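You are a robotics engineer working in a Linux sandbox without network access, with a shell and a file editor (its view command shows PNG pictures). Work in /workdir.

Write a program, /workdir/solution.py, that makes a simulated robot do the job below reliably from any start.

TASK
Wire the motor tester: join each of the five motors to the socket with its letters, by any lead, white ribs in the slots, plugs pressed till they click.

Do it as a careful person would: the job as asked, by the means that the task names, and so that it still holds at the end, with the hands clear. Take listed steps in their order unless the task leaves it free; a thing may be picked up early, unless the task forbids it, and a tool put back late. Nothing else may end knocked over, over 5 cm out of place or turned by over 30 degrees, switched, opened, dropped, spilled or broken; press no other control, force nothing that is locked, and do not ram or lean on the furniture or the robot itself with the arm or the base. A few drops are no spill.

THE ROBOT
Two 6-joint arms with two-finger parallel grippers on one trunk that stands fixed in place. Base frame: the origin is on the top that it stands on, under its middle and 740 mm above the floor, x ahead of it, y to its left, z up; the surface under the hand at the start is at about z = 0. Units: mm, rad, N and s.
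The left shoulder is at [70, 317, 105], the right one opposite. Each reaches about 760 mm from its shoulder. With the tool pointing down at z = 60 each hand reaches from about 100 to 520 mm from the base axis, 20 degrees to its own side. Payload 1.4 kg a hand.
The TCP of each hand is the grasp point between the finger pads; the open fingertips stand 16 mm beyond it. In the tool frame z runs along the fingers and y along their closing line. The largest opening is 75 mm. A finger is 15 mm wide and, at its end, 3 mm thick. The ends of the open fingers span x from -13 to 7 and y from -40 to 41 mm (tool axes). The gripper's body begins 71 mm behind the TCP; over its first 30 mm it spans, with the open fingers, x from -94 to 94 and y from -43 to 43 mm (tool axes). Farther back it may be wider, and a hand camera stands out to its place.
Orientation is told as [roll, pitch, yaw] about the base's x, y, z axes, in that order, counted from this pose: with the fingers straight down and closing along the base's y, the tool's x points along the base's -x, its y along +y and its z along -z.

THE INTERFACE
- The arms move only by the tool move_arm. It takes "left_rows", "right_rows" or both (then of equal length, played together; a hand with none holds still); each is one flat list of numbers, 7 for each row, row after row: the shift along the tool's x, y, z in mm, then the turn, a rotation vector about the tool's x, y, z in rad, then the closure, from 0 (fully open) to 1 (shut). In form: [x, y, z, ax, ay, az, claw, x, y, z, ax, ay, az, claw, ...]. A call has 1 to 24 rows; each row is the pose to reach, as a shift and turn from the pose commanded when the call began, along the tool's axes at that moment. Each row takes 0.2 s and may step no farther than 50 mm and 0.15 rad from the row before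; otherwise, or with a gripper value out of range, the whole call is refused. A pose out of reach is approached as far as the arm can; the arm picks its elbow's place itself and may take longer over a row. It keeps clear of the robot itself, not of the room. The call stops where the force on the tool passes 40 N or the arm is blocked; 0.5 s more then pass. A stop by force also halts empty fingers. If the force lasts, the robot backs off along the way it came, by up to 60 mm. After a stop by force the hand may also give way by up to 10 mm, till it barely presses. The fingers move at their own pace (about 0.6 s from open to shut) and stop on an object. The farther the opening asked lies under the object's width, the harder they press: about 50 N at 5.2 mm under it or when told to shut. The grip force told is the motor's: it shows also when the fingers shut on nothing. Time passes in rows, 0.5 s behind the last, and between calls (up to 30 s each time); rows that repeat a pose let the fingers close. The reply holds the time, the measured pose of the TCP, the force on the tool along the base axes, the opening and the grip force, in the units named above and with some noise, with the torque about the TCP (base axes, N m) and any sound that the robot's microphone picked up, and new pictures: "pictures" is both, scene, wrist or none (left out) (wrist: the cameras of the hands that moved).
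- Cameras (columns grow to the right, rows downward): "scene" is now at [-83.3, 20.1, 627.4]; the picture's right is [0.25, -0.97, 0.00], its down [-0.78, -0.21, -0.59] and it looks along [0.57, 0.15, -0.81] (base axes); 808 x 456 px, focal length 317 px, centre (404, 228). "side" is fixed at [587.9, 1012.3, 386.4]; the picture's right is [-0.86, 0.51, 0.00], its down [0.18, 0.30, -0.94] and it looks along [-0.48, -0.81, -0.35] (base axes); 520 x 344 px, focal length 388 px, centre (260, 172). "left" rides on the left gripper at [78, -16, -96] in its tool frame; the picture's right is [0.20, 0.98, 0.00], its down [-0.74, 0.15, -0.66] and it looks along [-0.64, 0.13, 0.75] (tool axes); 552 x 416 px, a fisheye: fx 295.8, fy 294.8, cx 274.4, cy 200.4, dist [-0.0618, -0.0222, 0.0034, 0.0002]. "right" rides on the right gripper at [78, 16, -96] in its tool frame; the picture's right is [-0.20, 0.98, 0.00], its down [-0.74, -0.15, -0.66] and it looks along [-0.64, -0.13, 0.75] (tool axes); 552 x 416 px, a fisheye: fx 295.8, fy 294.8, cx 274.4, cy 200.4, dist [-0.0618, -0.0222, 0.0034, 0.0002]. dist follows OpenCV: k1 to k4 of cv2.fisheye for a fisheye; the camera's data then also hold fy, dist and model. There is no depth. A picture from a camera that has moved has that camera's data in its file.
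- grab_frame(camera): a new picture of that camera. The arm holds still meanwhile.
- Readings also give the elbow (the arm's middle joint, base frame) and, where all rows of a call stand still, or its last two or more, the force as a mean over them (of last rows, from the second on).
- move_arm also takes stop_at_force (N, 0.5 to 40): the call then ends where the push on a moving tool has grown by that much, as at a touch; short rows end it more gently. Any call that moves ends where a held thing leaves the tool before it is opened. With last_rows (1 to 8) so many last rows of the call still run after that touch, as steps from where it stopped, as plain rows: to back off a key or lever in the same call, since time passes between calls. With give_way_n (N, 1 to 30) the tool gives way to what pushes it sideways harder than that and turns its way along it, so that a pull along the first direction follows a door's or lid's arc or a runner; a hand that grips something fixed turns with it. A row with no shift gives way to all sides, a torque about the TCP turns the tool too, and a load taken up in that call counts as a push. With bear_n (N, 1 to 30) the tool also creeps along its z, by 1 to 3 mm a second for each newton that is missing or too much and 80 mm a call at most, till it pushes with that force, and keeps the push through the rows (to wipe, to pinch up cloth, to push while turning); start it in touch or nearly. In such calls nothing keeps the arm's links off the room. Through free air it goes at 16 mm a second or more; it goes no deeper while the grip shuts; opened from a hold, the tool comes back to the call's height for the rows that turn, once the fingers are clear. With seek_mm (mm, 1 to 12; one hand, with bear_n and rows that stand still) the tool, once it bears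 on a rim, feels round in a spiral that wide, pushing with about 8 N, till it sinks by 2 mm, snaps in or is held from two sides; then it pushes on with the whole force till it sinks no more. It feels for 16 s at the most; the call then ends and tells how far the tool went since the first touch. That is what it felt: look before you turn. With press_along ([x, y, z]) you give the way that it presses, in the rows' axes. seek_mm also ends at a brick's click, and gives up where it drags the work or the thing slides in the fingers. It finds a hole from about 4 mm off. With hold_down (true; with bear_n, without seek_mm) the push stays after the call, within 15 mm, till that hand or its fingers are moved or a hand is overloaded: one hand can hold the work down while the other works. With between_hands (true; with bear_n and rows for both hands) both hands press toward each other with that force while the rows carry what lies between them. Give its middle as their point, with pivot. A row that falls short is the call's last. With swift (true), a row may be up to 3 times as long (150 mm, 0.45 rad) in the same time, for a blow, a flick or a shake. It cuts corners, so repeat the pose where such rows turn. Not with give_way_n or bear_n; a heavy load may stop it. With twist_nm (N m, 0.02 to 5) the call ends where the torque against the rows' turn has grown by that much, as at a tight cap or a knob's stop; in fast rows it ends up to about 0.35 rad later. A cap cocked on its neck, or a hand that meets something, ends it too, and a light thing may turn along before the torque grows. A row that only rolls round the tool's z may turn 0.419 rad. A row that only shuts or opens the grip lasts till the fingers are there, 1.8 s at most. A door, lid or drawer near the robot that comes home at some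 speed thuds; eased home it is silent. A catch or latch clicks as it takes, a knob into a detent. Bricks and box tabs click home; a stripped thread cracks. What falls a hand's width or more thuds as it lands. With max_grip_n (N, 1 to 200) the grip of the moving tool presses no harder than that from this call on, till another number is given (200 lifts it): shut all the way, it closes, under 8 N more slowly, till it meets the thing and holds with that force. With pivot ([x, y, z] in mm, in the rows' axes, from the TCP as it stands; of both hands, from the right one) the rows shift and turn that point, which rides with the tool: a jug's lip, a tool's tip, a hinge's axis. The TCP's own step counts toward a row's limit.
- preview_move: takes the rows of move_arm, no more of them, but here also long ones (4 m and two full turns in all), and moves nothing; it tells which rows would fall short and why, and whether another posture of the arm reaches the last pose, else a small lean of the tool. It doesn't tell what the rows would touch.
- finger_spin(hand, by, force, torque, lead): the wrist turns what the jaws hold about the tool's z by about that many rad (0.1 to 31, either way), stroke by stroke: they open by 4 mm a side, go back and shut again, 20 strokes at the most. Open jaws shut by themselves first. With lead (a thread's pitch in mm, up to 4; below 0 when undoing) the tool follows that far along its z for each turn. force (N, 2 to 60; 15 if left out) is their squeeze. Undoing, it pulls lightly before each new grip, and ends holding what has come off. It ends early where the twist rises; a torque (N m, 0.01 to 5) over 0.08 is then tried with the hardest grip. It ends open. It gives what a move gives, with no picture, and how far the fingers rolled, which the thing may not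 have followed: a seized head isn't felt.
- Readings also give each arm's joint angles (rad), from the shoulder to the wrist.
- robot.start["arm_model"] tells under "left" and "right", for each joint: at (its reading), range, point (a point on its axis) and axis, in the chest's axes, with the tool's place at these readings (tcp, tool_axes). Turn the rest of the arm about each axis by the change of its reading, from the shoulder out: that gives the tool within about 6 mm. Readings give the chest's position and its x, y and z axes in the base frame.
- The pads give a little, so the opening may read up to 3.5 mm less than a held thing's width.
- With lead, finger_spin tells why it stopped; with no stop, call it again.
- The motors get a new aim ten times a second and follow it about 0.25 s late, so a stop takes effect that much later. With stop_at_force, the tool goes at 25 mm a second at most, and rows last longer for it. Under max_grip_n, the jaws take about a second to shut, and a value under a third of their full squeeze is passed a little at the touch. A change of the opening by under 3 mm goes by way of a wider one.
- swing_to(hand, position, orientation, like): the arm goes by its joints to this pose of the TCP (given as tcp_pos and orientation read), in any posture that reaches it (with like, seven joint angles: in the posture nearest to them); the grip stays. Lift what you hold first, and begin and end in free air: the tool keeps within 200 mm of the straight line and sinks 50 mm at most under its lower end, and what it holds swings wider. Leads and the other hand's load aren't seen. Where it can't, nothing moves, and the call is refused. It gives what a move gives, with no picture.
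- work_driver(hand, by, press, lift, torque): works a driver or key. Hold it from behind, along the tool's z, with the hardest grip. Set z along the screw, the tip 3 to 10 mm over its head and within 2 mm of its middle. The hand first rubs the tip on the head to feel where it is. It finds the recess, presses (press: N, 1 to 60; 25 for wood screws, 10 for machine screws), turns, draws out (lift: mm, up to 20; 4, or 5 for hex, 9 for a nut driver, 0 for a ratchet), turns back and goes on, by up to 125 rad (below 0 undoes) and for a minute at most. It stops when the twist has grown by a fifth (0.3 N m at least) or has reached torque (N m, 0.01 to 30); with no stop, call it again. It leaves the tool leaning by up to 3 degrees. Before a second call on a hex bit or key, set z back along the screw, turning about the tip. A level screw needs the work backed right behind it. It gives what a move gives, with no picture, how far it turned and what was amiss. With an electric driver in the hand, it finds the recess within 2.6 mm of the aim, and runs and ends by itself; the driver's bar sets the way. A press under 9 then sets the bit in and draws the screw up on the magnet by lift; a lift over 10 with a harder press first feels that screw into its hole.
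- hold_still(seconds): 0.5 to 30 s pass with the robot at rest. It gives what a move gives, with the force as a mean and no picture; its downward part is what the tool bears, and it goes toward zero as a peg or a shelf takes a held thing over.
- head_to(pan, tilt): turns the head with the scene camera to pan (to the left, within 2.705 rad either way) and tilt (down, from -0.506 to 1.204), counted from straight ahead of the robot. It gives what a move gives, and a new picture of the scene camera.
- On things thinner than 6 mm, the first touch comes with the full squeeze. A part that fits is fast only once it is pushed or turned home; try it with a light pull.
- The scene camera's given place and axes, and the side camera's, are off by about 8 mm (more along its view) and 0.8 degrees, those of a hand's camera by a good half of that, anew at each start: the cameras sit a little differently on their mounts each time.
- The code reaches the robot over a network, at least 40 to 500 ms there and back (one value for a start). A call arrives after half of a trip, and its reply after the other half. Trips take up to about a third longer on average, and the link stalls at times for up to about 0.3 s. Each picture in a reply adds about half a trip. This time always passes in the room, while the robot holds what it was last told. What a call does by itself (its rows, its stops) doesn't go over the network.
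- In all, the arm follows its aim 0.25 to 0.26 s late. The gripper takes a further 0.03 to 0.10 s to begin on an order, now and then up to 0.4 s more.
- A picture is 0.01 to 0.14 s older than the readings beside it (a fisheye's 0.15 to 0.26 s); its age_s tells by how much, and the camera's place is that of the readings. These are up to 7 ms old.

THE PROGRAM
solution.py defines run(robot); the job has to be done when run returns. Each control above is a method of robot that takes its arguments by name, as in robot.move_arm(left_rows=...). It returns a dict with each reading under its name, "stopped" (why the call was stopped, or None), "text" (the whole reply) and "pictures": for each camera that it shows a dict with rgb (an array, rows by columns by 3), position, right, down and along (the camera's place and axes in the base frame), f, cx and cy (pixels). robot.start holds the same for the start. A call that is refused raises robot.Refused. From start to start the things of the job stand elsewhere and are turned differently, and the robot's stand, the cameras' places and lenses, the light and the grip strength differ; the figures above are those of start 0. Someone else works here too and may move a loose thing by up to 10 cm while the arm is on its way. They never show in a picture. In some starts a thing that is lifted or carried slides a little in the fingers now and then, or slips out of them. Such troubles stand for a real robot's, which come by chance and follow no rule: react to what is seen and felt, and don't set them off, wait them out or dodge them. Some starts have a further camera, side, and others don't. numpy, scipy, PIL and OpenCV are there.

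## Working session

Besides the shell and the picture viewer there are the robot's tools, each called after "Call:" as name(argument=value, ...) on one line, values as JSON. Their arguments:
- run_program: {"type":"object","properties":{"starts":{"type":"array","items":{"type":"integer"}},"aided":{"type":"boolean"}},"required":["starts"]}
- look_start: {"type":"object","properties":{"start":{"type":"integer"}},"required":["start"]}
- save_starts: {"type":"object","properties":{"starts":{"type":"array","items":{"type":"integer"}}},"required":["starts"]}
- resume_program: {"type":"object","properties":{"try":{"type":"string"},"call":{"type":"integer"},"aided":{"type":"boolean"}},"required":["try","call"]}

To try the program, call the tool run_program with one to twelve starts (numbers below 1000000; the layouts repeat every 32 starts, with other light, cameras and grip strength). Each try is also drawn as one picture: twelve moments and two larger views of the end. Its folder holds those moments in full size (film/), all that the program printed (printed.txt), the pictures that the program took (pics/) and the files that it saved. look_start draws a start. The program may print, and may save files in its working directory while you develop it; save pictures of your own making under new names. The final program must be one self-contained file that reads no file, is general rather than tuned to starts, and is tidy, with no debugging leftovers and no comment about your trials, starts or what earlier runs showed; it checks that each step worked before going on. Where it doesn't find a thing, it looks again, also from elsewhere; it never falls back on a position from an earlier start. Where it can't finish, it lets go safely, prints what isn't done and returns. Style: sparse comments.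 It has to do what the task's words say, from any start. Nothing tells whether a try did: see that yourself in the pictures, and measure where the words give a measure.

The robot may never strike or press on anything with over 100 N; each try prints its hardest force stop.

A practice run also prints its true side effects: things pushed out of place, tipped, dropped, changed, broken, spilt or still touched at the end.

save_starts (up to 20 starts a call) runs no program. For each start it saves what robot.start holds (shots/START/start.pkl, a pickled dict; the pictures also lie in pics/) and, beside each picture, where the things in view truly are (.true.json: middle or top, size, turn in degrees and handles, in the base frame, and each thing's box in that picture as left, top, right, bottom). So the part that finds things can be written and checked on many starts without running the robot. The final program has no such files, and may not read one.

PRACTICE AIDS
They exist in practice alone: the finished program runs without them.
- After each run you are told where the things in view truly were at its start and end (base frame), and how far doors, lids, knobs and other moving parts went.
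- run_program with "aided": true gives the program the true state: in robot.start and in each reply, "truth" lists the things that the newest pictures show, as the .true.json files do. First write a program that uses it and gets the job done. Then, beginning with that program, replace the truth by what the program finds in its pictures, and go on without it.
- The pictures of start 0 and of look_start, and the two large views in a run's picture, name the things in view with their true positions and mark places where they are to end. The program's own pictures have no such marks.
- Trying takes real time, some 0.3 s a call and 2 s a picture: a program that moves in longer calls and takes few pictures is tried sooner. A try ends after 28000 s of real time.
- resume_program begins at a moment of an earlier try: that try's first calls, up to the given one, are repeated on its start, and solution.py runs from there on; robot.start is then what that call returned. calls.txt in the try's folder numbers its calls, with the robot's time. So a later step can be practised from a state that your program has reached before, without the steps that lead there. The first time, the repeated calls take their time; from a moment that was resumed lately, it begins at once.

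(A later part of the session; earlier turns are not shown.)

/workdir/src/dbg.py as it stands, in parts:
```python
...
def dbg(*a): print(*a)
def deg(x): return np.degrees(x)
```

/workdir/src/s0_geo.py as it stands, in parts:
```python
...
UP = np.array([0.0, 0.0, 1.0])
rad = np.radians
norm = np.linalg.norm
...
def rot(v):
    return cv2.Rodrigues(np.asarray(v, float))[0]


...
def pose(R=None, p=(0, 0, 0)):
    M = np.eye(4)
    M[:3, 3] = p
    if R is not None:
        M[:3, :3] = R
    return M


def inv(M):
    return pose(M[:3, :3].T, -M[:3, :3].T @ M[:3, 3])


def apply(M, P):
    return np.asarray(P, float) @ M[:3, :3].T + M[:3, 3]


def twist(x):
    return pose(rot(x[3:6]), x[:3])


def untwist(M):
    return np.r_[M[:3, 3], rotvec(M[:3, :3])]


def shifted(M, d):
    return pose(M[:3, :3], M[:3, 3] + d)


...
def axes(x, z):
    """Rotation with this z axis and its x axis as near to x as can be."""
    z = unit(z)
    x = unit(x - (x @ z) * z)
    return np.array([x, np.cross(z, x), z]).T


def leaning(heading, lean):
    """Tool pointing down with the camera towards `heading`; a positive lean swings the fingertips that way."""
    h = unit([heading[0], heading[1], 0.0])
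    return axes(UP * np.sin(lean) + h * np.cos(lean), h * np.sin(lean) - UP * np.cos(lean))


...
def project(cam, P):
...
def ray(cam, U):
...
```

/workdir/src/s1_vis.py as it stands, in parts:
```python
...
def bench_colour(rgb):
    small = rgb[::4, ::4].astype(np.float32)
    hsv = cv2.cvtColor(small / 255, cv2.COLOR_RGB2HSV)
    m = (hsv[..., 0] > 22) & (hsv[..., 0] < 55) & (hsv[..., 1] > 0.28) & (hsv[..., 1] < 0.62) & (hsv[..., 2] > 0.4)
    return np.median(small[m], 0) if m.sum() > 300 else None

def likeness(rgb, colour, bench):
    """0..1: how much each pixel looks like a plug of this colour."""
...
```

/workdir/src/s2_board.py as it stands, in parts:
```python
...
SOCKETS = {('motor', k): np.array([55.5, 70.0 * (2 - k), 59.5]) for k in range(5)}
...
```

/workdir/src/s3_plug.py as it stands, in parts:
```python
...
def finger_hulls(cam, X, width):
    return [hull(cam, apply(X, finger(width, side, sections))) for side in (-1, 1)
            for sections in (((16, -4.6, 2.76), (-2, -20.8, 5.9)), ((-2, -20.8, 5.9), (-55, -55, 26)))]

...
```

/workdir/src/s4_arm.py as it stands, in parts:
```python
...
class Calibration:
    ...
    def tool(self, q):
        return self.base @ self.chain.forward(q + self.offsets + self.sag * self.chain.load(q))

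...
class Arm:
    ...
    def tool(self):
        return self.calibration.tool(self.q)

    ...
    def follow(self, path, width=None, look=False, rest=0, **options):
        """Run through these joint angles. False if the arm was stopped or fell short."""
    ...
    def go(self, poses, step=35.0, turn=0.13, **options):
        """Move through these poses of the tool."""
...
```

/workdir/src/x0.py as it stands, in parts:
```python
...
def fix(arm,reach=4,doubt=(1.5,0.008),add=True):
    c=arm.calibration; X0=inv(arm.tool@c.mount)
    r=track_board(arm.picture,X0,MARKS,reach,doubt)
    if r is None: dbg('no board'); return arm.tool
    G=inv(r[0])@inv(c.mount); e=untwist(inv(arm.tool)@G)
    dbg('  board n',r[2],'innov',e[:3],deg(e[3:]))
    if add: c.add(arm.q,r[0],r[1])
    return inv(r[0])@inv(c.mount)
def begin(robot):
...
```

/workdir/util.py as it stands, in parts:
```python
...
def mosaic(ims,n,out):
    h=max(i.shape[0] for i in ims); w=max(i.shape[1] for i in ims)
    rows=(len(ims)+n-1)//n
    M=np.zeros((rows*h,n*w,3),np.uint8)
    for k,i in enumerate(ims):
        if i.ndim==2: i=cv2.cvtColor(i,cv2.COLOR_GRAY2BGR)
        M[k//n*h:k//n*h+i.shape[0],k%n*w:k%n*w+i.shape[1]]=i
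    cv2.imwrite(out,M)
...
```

Call:
run_program(starts=[2])

```text
start 2: the program ran to its end; ended at 50 s after 32 calls; force stops 0; side effects: none; picture: runs/011_start2/film.png
truly, at the start (base frame, mm): red-plugged lead middle [256.0, 494.0, 3.0]; red lead plug middle [187.0, 412.0, 6.0], turned -29.0 degrees; red lead plug middle [225.0, 391.0, 6.0], turned -29.0 degrees; blue-plugged lead middle [337.0, 539.0, 3.0]; blue lead plug middle [275.0, 450.0, 6.0], turned -28.0 degrees; blue lead plug middle [315.0, 434.0, 6.0], turned -22.0 degrees; green-plugged lead middle [497.0, 502.0, 3.0]; green lead plug middle [438.0, 411.0, 6.0], turned -22.0 degrees; green lead plug middle [478.0, 395.0, 6.0], turned -22.0 degrees; yellow-plugged lead middle [188.0, -124.0, 3.0]; yellow lead plug middle [122.0, -38.0, 6.0], turned -154.0 degrees; yellow lead plug middle [161.0, -19.0, 6.0], turned -154.0 degrees; orange-plugged lead middle [340.0, -168.0, 3.0]; orange lead plug middle [276.0, -81.0, 6.0], turned -155.0 degrees; orange lead plug middle [316.0, -62.0, 6.0], turned -155.0 degrees; ring gear middle [290.0, -365.0, 14.0], turned -90.0 degrees
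truly, at the end (base frame, mm): red-plugged lead middle [256.0, 494.0, 3.0]; red lead plug middle [187.0, 412.0, 6.0], turned -29.0 degrees; red lead plug middle [225.0, 391.0, 6.0], turned -29.0 degrees; blue-plugged lead middle [337.0, 539.0, 3.0]; blue lead plug middle [275.0, 450.0, 6.0], turned -28.0 degrees; blue lead plug middle [315.0, 434.0, 6.0], turned -22.0 degrees; green-plugged lead middle [497.0, 502.0, 3.0]; green lead plug middle [438.0, 411.0, 6.0], turned -22.0 degrees; green lead plug middle [478.0, 395.0, 6.0], turned -22.0 degrees; yellow-plugged lead middle [188.0, -124.0, 3.0]; yellow lead plug middle [122.0, -38.0, 6.0], turned -154.0 degrees; yellow lead plug middle [161.0, -19.0, 6.0], turned -154.0 degrees; orange-plugged lead middle [340.0, -168.0, 3.0]; orange lead plug middle [276.0, -81.0, 6.0], turned -155.0 degrees; orange lead plug middle [316.0, -62.0, 6.0], turned -155.0 degrees; ring gear middle [290.0, -365.0, 14.0], turned -90.0 degrees
fingers 0.9775280898876404 [  73.96  -20.05 -100.11]
  board n 16 innov [-1.1  -0.71  6.53] [-1.55  8.94 -1.39]
  board n 17 innov [-2.07  2.94 -0.52] [ 0.28  0.06 -0.07]
  board n 10 innov [ 1.31 -1.48 -1.4 ] [-0.79 -0.27  0.63]
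  board n 17 innov [-1.01  0.88 -0.02] [ 0.07 -0.24 -0.32]
[34.28 -9.91 -1.93] [0.33 1.51 0.51] [ -4.08 -12.08   1.57 127.45 -18.34  14.37]
[-1.   0.1 -0.8] [-0.2  0.3  0.5] [-0.9 -0.3 -0.3]  [ -84. -319.  250.  -10.  -16. -108.] [ -8. -11.   7.  -8.  -9.  -7.]
[-1.3 -0.5 -0.6] [0.5 0.  0. ] [-0.9 -1.   0.3]  [  1.   6. -10.   5.  -3.   3.] [  2.   7. -12.   5.  -2.   8.]
[-2.  -0.8 -1. ] [-0.1  0.4 -0.1] [-0.1 -0.9  0.4]  [-24.  12.  -1. -10.  -2. -23.] [-12.   9. -10.  -8.  -7.  -7.]
[-2.1 -0.4  0.4] [ 0.2  0.1 -0.4] [-0.6 -0.6  0.5]  [ 3. -5.  6.  1.  1.  4.] [-1. -6.  8.  0.  2.  6.]
[-0.7 -0.1  0.1] [ 0.2 -0.  -0.2] [-1.1 -0.1 -0.4]  [  73. -121.  172.  -53.    1.   75.] [-1. -8. 10. -9. -0. -1.]
[-1.1 -1.1 -0. ] [-0.5  0.4 -0.7] [ 0.2 -0.  -0.1]  [  8. -10.   9.  -8.  -1.   7.] [-2. -6.  8. -6. -5. -0.]
[-1.6 -0.5  0.1] [ 0.2  0.7 -1. ] [-0.2 -0.5  0.9]  [-18.  -2.   3.  -1.  -2. -17.] [ -8.  -2.   6.  -3.  -5. -13.]
[ 1.2 -0.5 -1.3] [-0.1 -0.7  0.9] [-0.2 -0.2 -1.4]  [-3. 11. -6. -2. -1. -5.] [ -3.   2. -10.  -2.  -2.  -3.]
creep [-2.1  6.2  5.4 -2.5 -1.4 -0.6]
creep [-1.9  6.7  4.2 -1.8 -1.3 -0.3]
swing 0.7999999999999972 [5.5 8.2 5.5 7.2 7.4 8.6]
```

```bash
cd /workdir && cat src/s3_plug.py | sed -n 36,70p; cat > src/x1.py <<'EOF'
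BENCH=-1.5
def lying(p,yaw):
    n=np.array([np.sin(yaw),-np.cos(yaw),0]); return pose(axes(UP,n),p)
def inhand(x,k=0):
    R=rot([0,x[2],0])@rot([x[4],0,0])@rot([0,0,k*np.pi/2+x[5]])
    return pose(R,np.array([x[0],x[3],x[1]])+10*R[:,2])
def truth(arm,col):
    return [(apply(inv(arm.calibration.board),t['centre']),t['yaw'],t['tilt']) for t in arm.reply.get('truth',[]) if t['name']==col+' lead plug']
BC=[None]
def imgs(arm,col):
    c=arm.picture; im=c['rgb'].astype(np.float32)
    if BC[0] is None: BC[0]=bench_colour(c['rgb'])
    return c,im,likeness(im,col,BC[0]).astype(np.float32)
def see_plug(arm,col,Pw):
    c,im,lk=imgs(arm,col); mount=arm.calibration.mount; C=arm.tool@mount
    X=inv(C)@Pw
    n,lab,st,cen=cv2.connectedComponentsWithStats(cv2.morphologyEx((lk>.5).astype(np.uint8),cv2.MORPH_CLOSE,np.ones((7,7))))
    k=min([i for i in range(1,n) if st[i,4]>150],key=lambda i:norm(cen[i]-project(c,X[:3,3])))
    X[:3,3]=ray(c,cen[k])*norm(X[:3,3])
    x,sh,H=fit_plug(c,im,lk,lambda x:X@twist(x),np.zeros(6),lambda x:x*[.02,.02,.02,2,30,30],finger_hulls(c,inv(mount),arm.width))
    P=C@X@twist(x); v=P[:3,3]-C[:3,3]; s=(BENCH+6.2-C[2,3])/v[2]; dbg('plug',P[:3,3],P[:3,2],P[:3,0],round(sh,2),'scale',round(s,3)); P[:3,3]=C[:3,3]+v*s; return P
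def see_held(arm,col,x0,phis,k=0):
    c,im,lk=imgs(arm,col); XCT=inv(arm.calibration.mount); best=None
    for ph in phis:
        m=np.array([x0[0],x0[1],ph,0,0,0])
        x,sh,H=fit_plug(c,im,lk,lambda x:XCT@inhand(x,k),m,lambda x:(x-m)*[.5,.5,.5,1.5,20,20],finger_hulls(c,XCT,arm.width),(7,4,3,2,2))
        if best is None or sh>best[0]: best=(sh,x)
    x=best[1]; dbg('held',x[[0,1,3]],deg(x[[2,4,5]]),round(best[0],2),'w',arm.width); return x
def show(arm,G,t=''): e=untwist(inv(G)@arm.tool); dbg(t,'p',arm.tool[:3,3].round(1),'err',(arm.tool-G)[:3,3].round(1),deg(e[3:]).round(1),'F',arm.force)
def grasp(arm,col,Pw,al,force):
    x=np.array([0.5,11,np.pi/2-al,0,0,0]); H=inhand(x)
    arm.go([shifted(Pw@inv(H),40*UP)],width=34,look=True,rest=1); Pw=see_plug(arm,col,Pw)
    arm.go([shifted(Pw@inv(H),14*UP)],step=15,look=True,rest=1); Pw=see_plug(arm,col,Pw)
    G=Pw@inv(H); arm.go([shifted(G,-2*UP)],step=6,rest=1); show(arm,G)
    arm.follow([arm.command],width=0,look=True,max_grip_n=force); show(arm,G)
    x=see_held(arm,col,x,[x[2]])
    arm.go([shifted(G,45*UP)],step=20,look=True,rest=1); return see_held(arm,col,x,[x[2]])
def wallpose(side,x,theta,lean,z,press,xw=-85):
    n=np.array([0,-side,0.]); c=np.array([xw,side*132.5,z])+press*n
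    piv=c-26*(n*np.sin(theta)-UP*np.cos(theta))-5.7*(n*np.cos(theta)+UP*np.sin(theta))
    R=leaning(n,lean); return pose(R,piv-R@[x[0],0,x[1]])
def pivot(arm,col,side,x,end=0.0,trace=False):
    a=rad(-20); th=x[2]+a
    arm.go([wallpose(side,x,th,a,55,-8)]); G=wallpose(side,x,th,a,14,-6)
    arm.go([G],step=15,look=True,rest=1); fix(arm); show(arm,G)
    n=int(th/rad(8))+1; P=[wallpose(side,x,th*(1-k/n),a+(end-a)*(k/n)**2,14-2*k/n,1.5) for k in range(n+1)]
    if trace:
        for k in range(0,n+1,2):
            arm.go(P[k:k+2],step=4,turn=0.07,look=True,rest=1); fix(arm,add=False); show(arm,P[k:k+2][-1]); see_held(arm,col,x,rad([-10,10,30,50,70]))
    else: arm.go(P,step=4,turn=0.07,rest=1); show(arm,P[-1])
    G=shifted(P[-1],[0,side*6,0]); arm.go([G,shifted(G,50*UP)],step=20,look=True,rest=1)
    return see_held(arm,col,x,rad([-15,0,15,30,45]))
EOF
cat src/x0.py src/x1.py - <<'EOF' | ./b.sh
def run(robot):
    arm=begin(robot); c=arm.calibration
    arm.go([pose(leaning([0,-1],0),[-20,230,100])],look=True); T=truth(arm,'blue'); dbg(T)
    p,yaw,_=min(T,key=lambda t:t[0][0])
    x=grasp(arm,'blue',lying(p,rad(yaw)),rad(20),6)
    x=pivot(arm,'blue',1,x,0,True); r=robot.grab_frame(camera='side'); dbg([t for t in r['truth'] if 'blue lead' in t['name']])
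    _pickle.dump((arm.calibration.__dict__|{'chain':None},arm.command,x),open('state.pkl','wb'))
EOF
```

```text
        x, r, _ = gauss_newton(lambda x: np.r_[((project(cam, apply(place(x), P[k])) - E) * N[k]).sum(1), prior(x)], x, k.sum(), 0.5)
    return place(x), (np.abs(r[:-6]) < 0.6).sum() / len(P)

def fit_plug(cam, image, like, place, x, prior, hidden=(), reaches=(5, 3, 2, 2)):
    """Fit the plug's outline; place(x) is its pose in the camera's frame. Gives x, the share of edges found and x's information."""
    H, share = None, 0.0
    for reach in reaches:
        X = place(x)
        P, N = outline(cam, X, PLUG, hidden)
        if len(P) < 10:
            return x, 0.0, None
        U = project(cam, apply(X, P))
        at, strength = find_edges(image, like, U, N, reach)
        if -X[:3, 0] @ X[:3, 3] > 0.3 * norm(X[:3, 3]):
            P2, N2 = outline(cam, X, [RIB], hidden)
            if len(P2):
                U2 = project(cam, apply(X, P2))
                at2, strength2 = find_edges(image, 1 - like, U2, N2, min(reach, 3))
                P, N, U, at, strength = (np.concatenate(v) for v in ((P, P2), (N, N2), (U, U2), (at, at2), (strength, strength2)))
        k = strength > 0.35
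        if k.sum() < 8:
            return x, 0.0, None
        E = (U + at[:, None] * N)[k]
        x, r, H = gauss_newton(lambda x: np.r_[((project(cam, apply(place(x), P[k])) - E) * N[k]).sum(1), prior(x)],
                               x, k.sum(), 0.25 * reach, 2)
        share = (np.abs(r[:k.sum()]) < 0.8).sum() / len(P)
    return x, share, H
```

Call:
run_program(starts=[0], aided=true)

```text
start 0: the program ran to its end; ended at 39 s after 18 calls; force stops 0; side effects: rig blue lead a is still touched; picture: runs/012_start0/film.png
truly, at the start (base frame, mm): red-plugged lead middle [182.0, 601.0, 3.0]; red lead plug middle [186.0, 494.0, 6.0], turned 14.0 degrees; red lead plug middle [229.0, 504.0, 6.0], turned 14.0 degrees; blue-plugged lead middle [299.0, 609.0, 3.0]; blue lead plug middle [278.0, 503.0, 6.0], turned 0.0 degrees; blue lead plug middle [322.0, 503.0, 6.0], turned 0.0 degrees; green-plugged lead middle [399.0, 597.0, 3.0]; green lead plug middle [386.0, 489.0, 6.0], turned 5.0 degrees; green lead plug middle [430.0, 493.0, 6.0], turned 5.0 degrees; yellow-plugged lead middle [126.0, 26.0, 3.0]; yellow lead plug middle [103.0, 132.0, 6.0], turned -179.0 degrees; yellow lead plug middle [147.0, 132.0, 6.0], turned -179.0 degrees; orange-plugged lead middle [343.0, -84.0, 3.0]; orange lead plug middle [336.0, 24.0, 6.0], turned 172.0 degrees; orange lead plug middle [380.0, 18.0, 6.0], turned 172.0 degrees; ring gear middle [290.0, -265.0, 14.0], turned -90.0 degrees
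truly, at the end (base frame, mm): red-plugged lead middle [182.0, 601.0, 3.0]; red lead plug middle [186.0, 494.0, 6.0], turned 14.0 degrees; red lead plug middle [229.0, 504.0, 6.0], turned 14.0 degrees; blue-plugged lead middle [207.0, 519.0, 42.0]; blue lead plug middle [210.0, 403.0, 84.0], turned 0.0 degrees; blue lead plug middle [323.0, 492.0, 8.0], turned 60.0 degrees; green-plugged lead middle [399.0, 597.0, 3.0]; green lead plug middle [386.0, 489.0, 6.0], turned 5.0 degrees; green lead plug middle [430.0, 493.0, 6.0], turned 5.0 degrees; yellow-plugged lead middle [126.0, 26.0, 3.0]; yellow lead plug middle [103.0, 132.0, 6.0], turned -179.0 degrees; yellow lead plug middle [147.0, 132.0, 6.0], turned -179.0 degrees; orange-plugged lead middle [343.0, -84.0, 3.0]; orange lead plug middle [336.0, 24.0, 6.0], turned 172.0 degrees; orange lead plug middle [380.0, 18.0, 6.0], turned 172.0 degrees; ring gear middle [290.0, -265.0, 14.0], turned -90.0 degrees
fingers 1.0 [  79.34  -17.2  -101.43]
  board n 16 innov [-10.2    4.94  -0.08] [ 0.08 -0.81 -2.65]
  board n 16 innov [ 1.57 -5.18 -0.6 ] [ 0.11 -0.42  0.09]
no board
  board n 18 innov [ 0.59 -0.45 -0.3 ] [ 0.24 -0.11  0.01]
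[-0.78  4.45  5.12] [-0.06  0.53  0.17] [ -0.02   7.26 -19.73 -32.61  -4.84  41.1 ]
[(array([-26., 231.,   6.]), 0.0, 90), (array([ 18., 231.,   6.]), 0.0, 90)]
plug [-21.02 234.48   1.63] [ 0.02 -1.   -0.01] [ 0.02 -0.    1.  ] 0.97 scale 0.983
plug [-20.17 233.84   2.04] [ 0.01 -1.   -0.01] [ 0.04 -0.01  1.  ] 0.92 scale 0.982
 p [-19.7 247.   17.9] err [-0.2 -0.4  2.9] [ 0.4 -0.2  0. ] F [-0.4  2.   5.1]
 p [-18.5 247.1  18.1] err [ 1.  -0.3  3. ] [ 0.6 -0.1 -0.3] F [-1.5  0.8  3.2]
held [-1.   11.66  0.36] [56.14 -0.94 -2.35] 0.88 w 15.7
held [-1.44 12.52  0.46] [57.56 -0.9  -2.25] 0.94 w 15.7
  board n 4 innov [ 1.24  0.75 -0.52] [0.03 0.18 0.05]
 p [-84.8 154.2  41.9] err [ 0.2  0.9 -0.5] [ 0.  -0.4 -0.1] F [-0.7  0.9  1.9]
  board n 4 innov [-0.91  0.59  0.73] [-0.18 -0.16 -0.01]
 p [-83.1 152.4  45.8] err [1.9 9.  1.2] [ 0.1 -2.4 -0.7] F [-3.   2.3 -2.3]
held [-1.6  12.26  0.88] [55.94 -1.77 -1.55] 0.61 w 15.7
  board n 4 innov [-1.51  0.57  0.77] [-0.28 -0.3  -0.1 ]
 p [-82.4 153.7  48. ] err [ 2.6 14.7 -0.3] [ 0.1 -3.5 -0.6] F [-1.2  1.  -2.4]
held [-2.76 10.28  0.65] [43.03 -3.6  -0.47] 0.71 w 15.7
  board n 5 innov [-2.24  0.62  1.3 ] [-0.24 -0.39 -0.1 ]
 p [-80.8 156.3  49.9] err [ 4.2 21.1 -0.6] [ 0.4 -5.3 -0.1] F [-1.6  2.1  0.1]
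held [-2.04 12.7   1.07] [52.28 -2.28 -2.04] 0.79 w 15.7
held [-1.21 12.87  0.9 ] [61.11 -0.97 -0.71] 0.9 w 15.7
[{'name': 'blue lead plug', 'centre': [210.0, 403.0, 84.0], 'size': [16.0, 12.0, 32.0], 'yaw': 0.0, 'tilt': 71, 'foot_top_z': [73.0, 95.0]}, {'name': 'blue lead plug', 'centre': [323.0, 491.0, 8.0], 'size': [16.0, 12.0, 32.0], 'yaw': 60.0, 'tilt': 89, 'foot_top_z': [0.0, 16.0]}]
```

```bash
cd /workdir && cat src/x0.py src/x1.py - <<'EOF' | ./b.sh
def run(robot):
    arm=begin(robot); c=arm.calibration
    arm.go([pose(leaning([0,-1],0),[-20,230,100])],look=True); T=truth(arm,'blue')
    p,yaw,_=min(T,key=lambda t:t[0][0])
    x=grasp(arm,'blue',lying(p,rad(yaw)),rad(20),6); x=np.array([0,12,rad(70),0,0,0])
    a=rad(-20); th=x[2]+a; side=1
    arm.go([wallpose(side,x,th,a,55,-8)]); G=wallpose(side,x,th,a,14,-6)
    arm.go([G],step=15,look=True,rest=1); fix(arm); show(arm,G)
    def st(G,t):
        tr=[v for v in truth(arm,'blue') if v[0][0]<-40][0]; show(arm,G,f'{t} tilt {tr[2]} {tr[0]} g {arm.reply["left_finger_force"]} w {arm.width}')
    G=wallpose(side,x,th,a,14,12)
    for g in (6,4,3,2,1.5,1):
        arm.go([G],step=6,look=True,rest=3,max_grip_n=g); st(G,g)
    for t in (40,30,20,10,0):
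        G=wallpose(side,x,rad(t),a*t/50,14,10); arm.go([G],step=4,look=True,rest=1); st(G,t)
EOF
```

```text
(no output)
```

Call:
run_program(starts=[0], aided=true)

```text
start 0: the program ran to its end; ended at 50 s after 24 calls; force stops 0; side effects: rig blue lead a is still touched; rig blue lead is still touched; picture: runs/013_start0/film.png
truly, at the start (base frame, mm): red-plugged lead middle [182.0, 601.0, 3.0]; red lead plug middle [186.0, 494.0, 6.0], turned 14.0 degrees; red lead plug middle [229.0, 504.0, 6.0], turned 14.0 degrees; blue-plugged lead middle [299.0, 609.0, 3.0]; blue lead plug middle [278.0, 503.0, 6.0], turned 0.0 degrees; blue lead plug middle [322.0, 503.0, 6.0], turned 0.0 degrees; green-plugged lead middle [399.0, 597.0, 3.0]; green lead plug middle [386.0, 489.0, 6.0], turned 5.0 degrees; green lead plug middle [430.0, 493.0, 6.0], turned 5.0 degrees; yellow-plugged lead middle [126.0, 26.0, 3.0]; yellow lead plug middle [103.0, 132.0, 6.0], turned -179.0 degrees; yellow lead plug middle [147.0, 132.0, 6.0], turned -179.0 degrees; orange-plugged lead middle [343.0, -84.0, 3.0]; orange lead plug middle [336.0, 24.0, 6.0], turned 172.0 degrees; orange lead plug middle [380.0, 18.0, 6.0], turned 172.0 degrees; ring gear middle [290.0, -265.0, 14.0], turned -90.0 degrees
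truly, at the end (base frame, mm): red-plugged lead middle [182.0, 601.0, 3.0]; red lead plug middle [186.0, 494.0, 6.0], turned 14.0 degrees; red lead plug middle [229.0, 504.0, 6.0], turned 14.0 degrees; blue-plugged lead middle [212.0, 514.0, 51.0]; blue lead plug middle [214.0, 415.0, 27.0], turned 0.0 degrees; blue lead plug middle [323.0, 489.0, 7.0], turned 59.0 degrees; green-plugged lead middle [399.0, 597.0, 3.0]; green lead plug middle [386.0, 489.0, 6.0], turned 5.0 degrees; green lead plug middle [430.0, 493.0, 6.0], turned 5.0 degrees; yellow-plugged lead middle [126.0, 26.0, 3.0]; yellow lead plug middle [103.0, 132.0, 6.0], turned -179.0 degrees; yellow lead plug middle [147.0, 132.0, 6.0], turned -179.0 degrees; orange-plugged lead middle [343.0, -84.0, 3.0]; orange lead plug middle [336.0, 24.0, 6.0], turned 172.0 degrees; orange lead plug middle [380.0, 18.0, 6.0], turned 172.0 degrees; ring gear middle [290.0, -265.0, 14.0], turned -90.0 degrees
fingers 1.0 [  79.36  -17.17 -101.46]
  board n 16 innov [-10.56   5.37  -0.88] [ 0.09 -0.98 -2.43]
  board n 17 innov [ 1.79 -5.61  0.46] [ 0.1  -0.33 -0.17]
no board
  board n 18 innov [ 0.6  -0.61 -0.12] [ 0.04 -0.02 -0.15]
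[-2.37  5.48  5.09] [0.15 0.63 0.16] [  0.15   9.75 -20.99 -36.43  -6.45  40.7 ]
plug [-21.61 236.46   1.5 ] [ 0.02 -1.   -0.01] [ 0.01 -0.01  1.  ] 0.97 scale 0.982
plug [-20.74 235.57   2.51] [ 0.01 -1.   -0.02] [ 0.03 -0.02  1.  ] 0.92 scale 0.985
 p [-20.4 248.8  18.4] err [-0.2 -0.4  3.3] [ 0.2  0.  -0.1] F [1.1 2.7 5.2]
 p [-20.6 248.7  18.4] err [-0.4 -0.5  3.2] [ 0.1  0.  -0.3] F [-1.6  1.1  4.9]
held [-1.01 11.94  0.55] [56.33 -1.65 -2.91] 0.92 w 15.7
held [-1.37 12.7   0.62] [57.77 -1.45 -2.55] 0.95 w 15.7
  board n 4 innov [3.09 0.5  0.5 ] [-0.13  0.46  0.12]
 p [-84.6 155.9  36.7] err [ 0.4 -2.1 -1. ] [-0.3  0.7  0.3] F [-0.5 -0.3  3.2]
6 tilt 48 [-92. 148.  21.] g 5.9 w 15.7 p [-83.5 151.4  39.1] err [ 1.5 11.4  1.5] [-0.1 -2.7 -0.5] F [1.5 3.4 1.2]
4 tilt 46 [-92. 148.  21.] g 5.9 w 15.7 p [-83.3 150.9  39.7] err [ 1.7 10.9  2. ] [ 0.  -3.  -0.5] F [0.8 4.2 0.4]
3 tilt 46 [-92. 148.  21.] g 5.9 w 15.7 p [-83.2 150.6  39.3] err [ 1.8 10.7  1.7] [-0.  -3.  -0.6] F [-0.7  2.9  1.1]
2 tilt 46 [-92. 148.  21.] g 6.2 w 15.7 p [-83.2 150.6  39.3] err [ 1.8 10.7  1.7] [-0.  -3.  -0.6] F [-0.5  3.4  1.3]
1.5 tilt 46 [-92. 148.  21.] g 4.9 w 15.8 p [-83.1 150.7  39.1] err [ 1.9 10.7  1.5] [-0.1 -3.  -0.8] F [-2.6  2.1 -0.3]
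1 tilt 46 [-92. 148.  21.] g 5.4 w 15.8 p [-83.1 150.7  39.2] err [ 1.9 10.8  1.6] [ 0.  -3.  -0.6] F [1.5 2.5 0. ]
40 tilt 45 [-91. 148.  21.] g 4.1 w 15.8 p [-83.4 151.2  40.7] err [ 1.6 10.9 -1.1] [-0.2 -3.  -0.7] F [-0.9  0.2 -2.4]
30 tilt 35 [-91. 147.  24.] g 4.8 w 15.8 p [-82.7 148.1  44.9] err [ 2.3 10.1 -0.5] [-0.1 -2.5 -0.6] F [-1.3 -0.4 -1.3]
20 tilt 31 [-91. 146.  25.] g 4.3 w 15.9 p [-82.6 146.2  47.7] err [ 2.4 11.2 -0.6] [ 0.1 -2.8 -0.5] F [-1.5  0.7 -1.6]
10 tilt 26 [-90. 145.  26.] g 4.9 w 15.9 p [-82.7 143.7  49.5] err [ 2.3 11.9 -1.1] [ 0.2 -3.  -0.2] F [-1.2 -0.2 -1.5]
0 tilt 16 [-90. 143.  27.] g 4.1 w 15.9 p [-82.3 139.3  50.6] err [ 2.7 11.1 -1.4] [ 0.3 -2.9 -0. ] F [-1.4 -0.8 -0.2]
```

```bash
cd /workdir && ls runs/013_start0/pics | grep left.png | tail -12 | tr '\n' ' '; python3 - <<'EOF'
import glob,cv2
from util import *
fs=sorted(glob.glob('runs/013_start0/pics/*left.png'))
mosaic([cv2.resize(cv2.imread(f)[20:260,160:400],None,fx=1.7,fy=1.7,interpolation=cv2.INTER_CUBIC) for f in [fs[-12],fs[-6],fs[-4],fs[-3],fs[-2],fs[-1]]],3,'v/a.png')
EOF
```

```text
017_left.png 019_left.png 020_left.png 021_left.png 023_left.png 024_left.png 025_left.png 027_left.png 028_left.png 029_left.png 030_left.png 032_left.png 
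```

View /workdir/v/a.png

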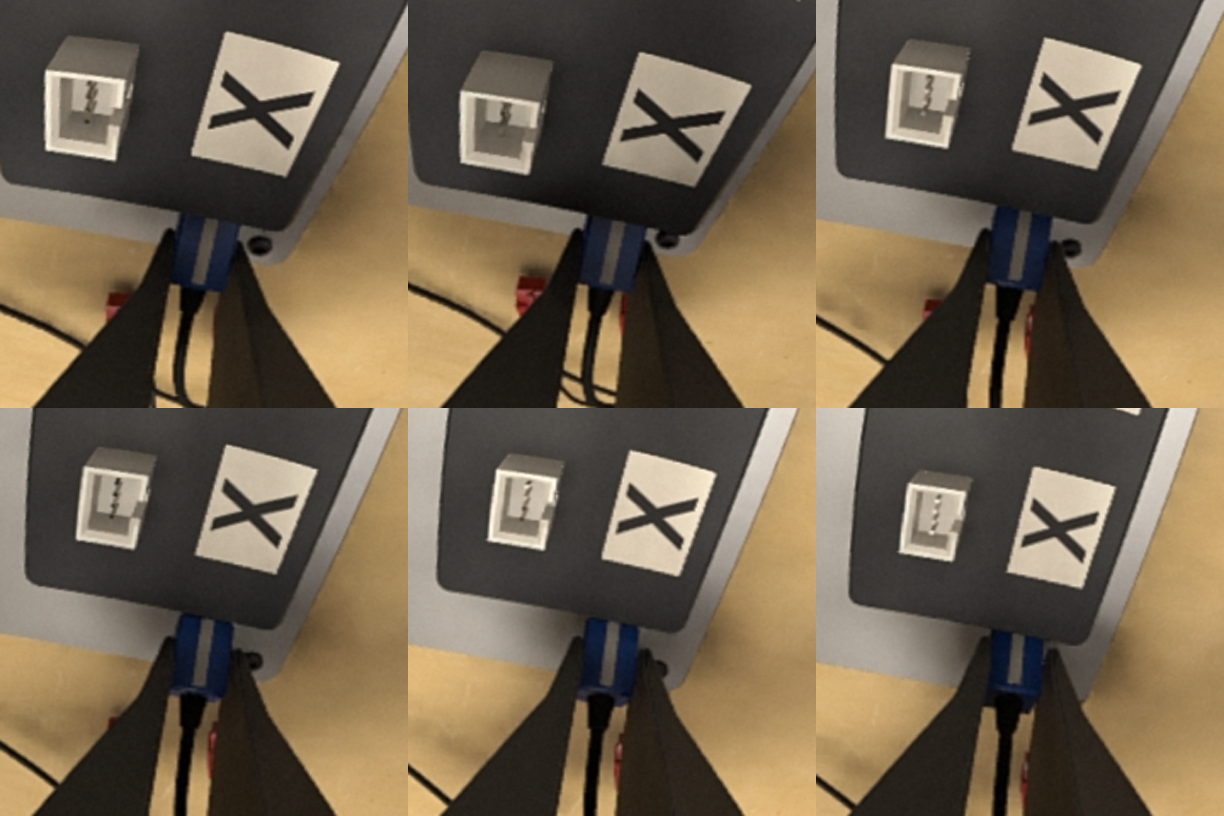

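```bash
cd /workdir
cat > src/x2.py <<'EOF'
def pivot(arm,col,side,x,end=0.0,push=12):
    a=rad(-20); th=x[2]+a
    arm.go([wallpose(side,x,th,a,55,-8)]); G=wallpose(side,x,th,a,13,-6)
    arm.go([G],step=15,look=True,rest=1); fix(arm)
    n=int(th/rad(8))+1; P=[wallpose(side,x,th*(1-k/n),a,13-k/n,push) for k in range(n+1)]
    P+=[wallpose(side,x,0,end-rad(3),12,push)]
    arm.go(P,step=6,turn=0.08,rest=1,look=True); show(arm,P[-1],'wall'); G=fix(arm,add=False); dbg(truth(arm,col))
    n=np.array([0,-side,0.]); lean=np.arcsin(G[:3,2]@n); pv=apply(G,[0,0,x[1]]); px=(132.5+6.2-side*pv[1])*-1/np.cos(lean)
    dbg('from wall: phi',deg(-lean),'px',-px if False else px)
    G=shifted(arm.tool,[0,side*5,0]); arm.follow([arm.command],max_grip_n=40); arm.go([G,shifted(G,50*UP)],step=20,look=True,rest=1)
    x=np.array([px,x[1],-lean,0,0,0]); y=see_held(arm,col,x,[x[2]]); tr(arm,col); return y
def tr(arm,col):
    G=arm.tool
    for p,yaw,tilt in truth(arm,col):
        p=p+[5.5,2.5,-1.5]
        if norm(p-G[:3,3])<40: dbg('  true centre in tool',apply(inv(G),p),'tilt',tilt,'yaw',yaw)
        else: dbg('  other',p,yaw,tilt)
def insert(arm,col,key,x):
    S=pose(axes(np.array([-1.,0,0]),-UP),SOCKETS[key])
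    at=lambda h,x: shifted(S,(16+h)*UP)@inv(inhand(x))
    arm.go([at(40,x)]); arm.go([at(5,x)],step=15,look=True,rest=1); fix(arm); x=see_held(arm,col,x,[x[2]]); tr(arm,col)
    arm.go([at(3,x)],step=4,look=True,rest=1); G=fix(arm); dbg('nose',apply(G@inhand(x),[0,0,16])-S[:3,3])
    for h in (-3,-10,-16,-22,-30,-38):
        arm.go([at(h,x)],step=3,rest=2,look=h in(-10,-38)); dbg(h,'nose',apply(arm.tool@inhand(x),[0,0,16])-S[:3,3],'F',arm.force,[l for l in arm.reply['text'].split('\n') if 'sound' in l or 'click' in l])
        if 'click' in arm.reply['text']: dbg({k:v for k,v in arm.reply.items() if 'click' in str(v) and k!='text'}); break
    arm.go([at(-10,x)],rest=1); arm.follow([arm.command],width=28,rest=1); G=arm.tool
    arm.go([shifted(G,70*UP)],step=20,look=True); tr(arm,col)
EOF
cat src/x0.py src/x1.py src/x2.py - <<'EOF' | ./b.sh
def run(robot):
    arm=begin(robot); c=arm.calibration
    arm.go([pose(leaning([0,-1],0),[-20,230,100])],look=True); T=truth(arm,'blue')
    p,yaw,_=min(T,key=lambda t:t[0][0])
    x=grasp(arm,'blue',lying(p,rad(yaw)),rad(20),3); x=np.array([0,12,rad(70),0,0,0]); tr(arm,'blue')
    x=pivot(arm,'blue',1,x)
    insert(arm,'blue',('motor',1),x)
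    arm.go([pose(leaning([0,-1],0),[-20,260,160])],look=True); robot.grab_frame(camera='side'); robot.grab_frame(camera='scene')
EOF
```

```text
(no output)
```

Call:
run_program(starts=[0], aided=true)

```text
start 0: the program ran to its end; ended at 65 s after 31 calls; force stops 0; side effects: none; picture: runs/014_start0/film.png
truly, at the start (base frame, mm): red-plugged lead middle [182.0, 601.0, 3.0]; red lead plug middle [186.0, 494.0, 6.0], turned 14.0 degrees; red lead plug middle [229.0, 504.0, 6.0], turned 14.0 degrees; blue-plugged lead middle [299.0, 609.0, 3.0]; blue lead plug middle [278.0, 503.0, 6.0], turned 0.0 degrees; blue lead plug middle [322.0, 503.0, 6.0], turned 0.0 degrees; green-plugged lead middle [399.0, 597.0, 3.0]; green lead plug middle [386.0, 489.0, 6.0], turned 5.0 degrees; green lead plug middle [430.0, 493.0, 6.0], turned 5.0 degrees; yellow-plugged lead middle [126.0, 26.0, 3.0]; yellow lead plug middle [103.0, 132.0, 6.0], turned -179.0 degrees; yellow lead plug middle [147.0, 132.0, 6.0], turned -179.0 degrees; orange-plugged lead middle [343.0, -84.0, 3.0]; orange lead plug middle [336.0, 24.0, 6.0], turned 172.0 degrees; orange lead plug middle [380.0, 18.0, 6.0], turned 172.0 degrees; ring gear middle [290.0, -265.0, 14.0], turned -90.0 degrees
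truly, at the end (base frame, mm): red-plugged lead middle [182.0, 601.0, 3.0]; red lead plug middle [186.0, 494.0, 6.0], turned 14.0 degrees; red lead plug middle [229.0, 504.0, 6.0], turned 14.0 degrees; blue-plugged lead middle [429.0, 380.0, 70.0]; blue lead plug middle [356.0, 341.0, 74.0], turned -89.0 degrees; blue lead plug middle [356.0, 466.0, 10.0], turned -91.0 degrees; green-plugged lead middle [399.0, 597.0, 3.0]; green lead plug middle [386.0, 489.0, 6.0], turned 5.0 degrees; green lead plug middle [430.0, 493.0, 6.0], turned 5.0 degrees; yellow-plugged lead middle [126.0, 26.0, 3.0]; yellow lead plug middle [103.0, 132.0, 6.0], turned -179.0 degrees; yellow lead plug middle [147.0, 132.0, 6.0], turned -179.0 degrees; orange-plugged lead middle [343.0, -84.0, 3.0]; orange lead plug middle [336.0, 24.0, 6.0], turned 172.0 degrees; orange lead plug middle [380.0, 18.0, 6.0], turned 172.0 degrees; ring gear middle [290.0, -265.0, 14.0], turned -90.0 degrees
fingers 1.0 [  79.38  -17.15 -101.48]
  board n 16 innov [-10.04   5.01  -0.12] [ 0.1  -0.88 -2.61]
  board n 16 innov [ 1.   -5.02 -0.27] [ 0.06 -0.31 -0.08]
no board
  board n 18 innov [ 0.7  -0.62 -0.21] [ 0.15 -0.14  0.07]
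[-1.09  3.82  5.33] [-0.04  0.59  0.25] [ -0.18   8.47 -20.23 -33.83  -4.72  39.63]
plug [-21.89 234.73   1.43] [ 0.01 -1.   -0.01] [ 0.02 -0.01  1.  ] 0.95 scale 0.981
plug [-21.15 234.09   1.83] [ 0.01 -1.   -0.02] [ 0.04 -0.02  1.  ] 0.92 scale 0.981
 p [-20.5 247.4  17.5] err [-0.  -0.2  2.4] [0.2 0.2 0.1] F [-1.8  2.1  5.3]
 p [-19.2 247.3  17.7] err [ 1.3 -0.3  2.6] [ 0.6  0.1 -0.3] F [-0.7  1.   4.4]
held [-1.01 11.53  0.56] [55.72 -1.03 -2.99] 0.89 w 15.8
held [-1.46 12.36  0.58] [56.91 -1.   -2.31] 0.93 w 15.8
  true centre in tool [ 7.55  1.08 17.15] tilt 90 yaw 0.0
  other [ 23.5 233.5   4.5] 0.0 90
  board n 4 innov [ 1.19  0.3  -0.12] [-0.03  0.29  0.1 ]
wall p [-81.9 139.   50.3] err [ 3.1 13.4  0.3] [ 0.4 -3.6 -0.3] F [-1.6  1.  -0.4]
  board n 5 innov [-1.64  0.08  0.83] [-0.16 -0.34 -0.02]
[(array([-89., 143.,  27.]), 0.0, 17), (array([ 19., 215.,   8.]), 65.0, 75)]
from wall: phi 6.907465857910007 px 3.476650962942815
held [ 2.52 12.56 -0.09] [-2.31 -2.86 -2.08] 0.52 w 15.0
  true centre in tool [-2.03  2.01 25.08] tilt 17 yaw 0.0
  other [ 25.5 217.5   8.5] 64.0 66
  board n 14 innov [-0.21 -0.41 -0.3 ] [-0.02  0.08  0.02]
held [ 1.65 13.39 -0.09] [-1.44 -2.51 -1.09] 0.64 w 15.0
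  true centre in tool [ 0.75  0.42 20.42] tilt 24 yaw -92.0
  other [ 56.5 196.5   8.5] -79.0 78
  board n 14 innov [-0.59 -1.16 -0.25] [-0.07  0.11  0.26]
nose [-0.68 -0.5   1.96]
-3 nose [ 0.18 -0.69 -2.89] F [3.1 0.8 2.5] []
-10 nose [ 2.96  1.19 -5.04] F [ 4.  -0.1  8.2] []
-16 nose [ 3.18 -0.26 -5.5 ] F [ 2.8  0.4 10.1] []
-22 nose [ 3.09  1.07 -6.18] F [ 3.4 -0.1 13.1] []
-30 nose [ 3.12 -0.11 -6.97] F [ 2.7  0.2 17.4] []
-38 nose [ 2.97  1.11 -7.63] F [ 2.1 -0.5 20.6] []
  other [57.5 71.5 72.5] -89.0 14
  other [ 57.5 196.5   8.5] -91.0 79
```

```bash
cd /workdir && ls runs/014_start0/pics | grep png | tail -12 | tr '\n' ' '; python3 - <<'EOF'
import glob,cv2
from util import *
fs=sorted(glob.glob('runs/014_start0/pics/*left.png'))
ims=[cv2.resize(cv2.imread(f)[50:250,180:380],None,fx=2,fy=2,interpolation=cv2.INTER_CUBIC) for f in fs[-8:-2]]
ims+=[cv2.resize(cv2.imread(fs[-2])[0:400,80:480],None,fx=1,fy=1),cv2.resize(cv2.imread(sorted(glob.glob('runs/014_start0/pics/*side.png'))[-1])[110:310,100:300],None,fx=2,fy=2,interpolation=cv2.INTER_CUBIC)]
mosaic(ims,4,'v/a.png')
EOF
```

```text
015_left.png 017_left.png 019_left.png 022_left.png 025_left.png 026_left.png 029_left.png 034_left.png 038_left.png 039_left.png 041_side.png 042_scene.png 
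```

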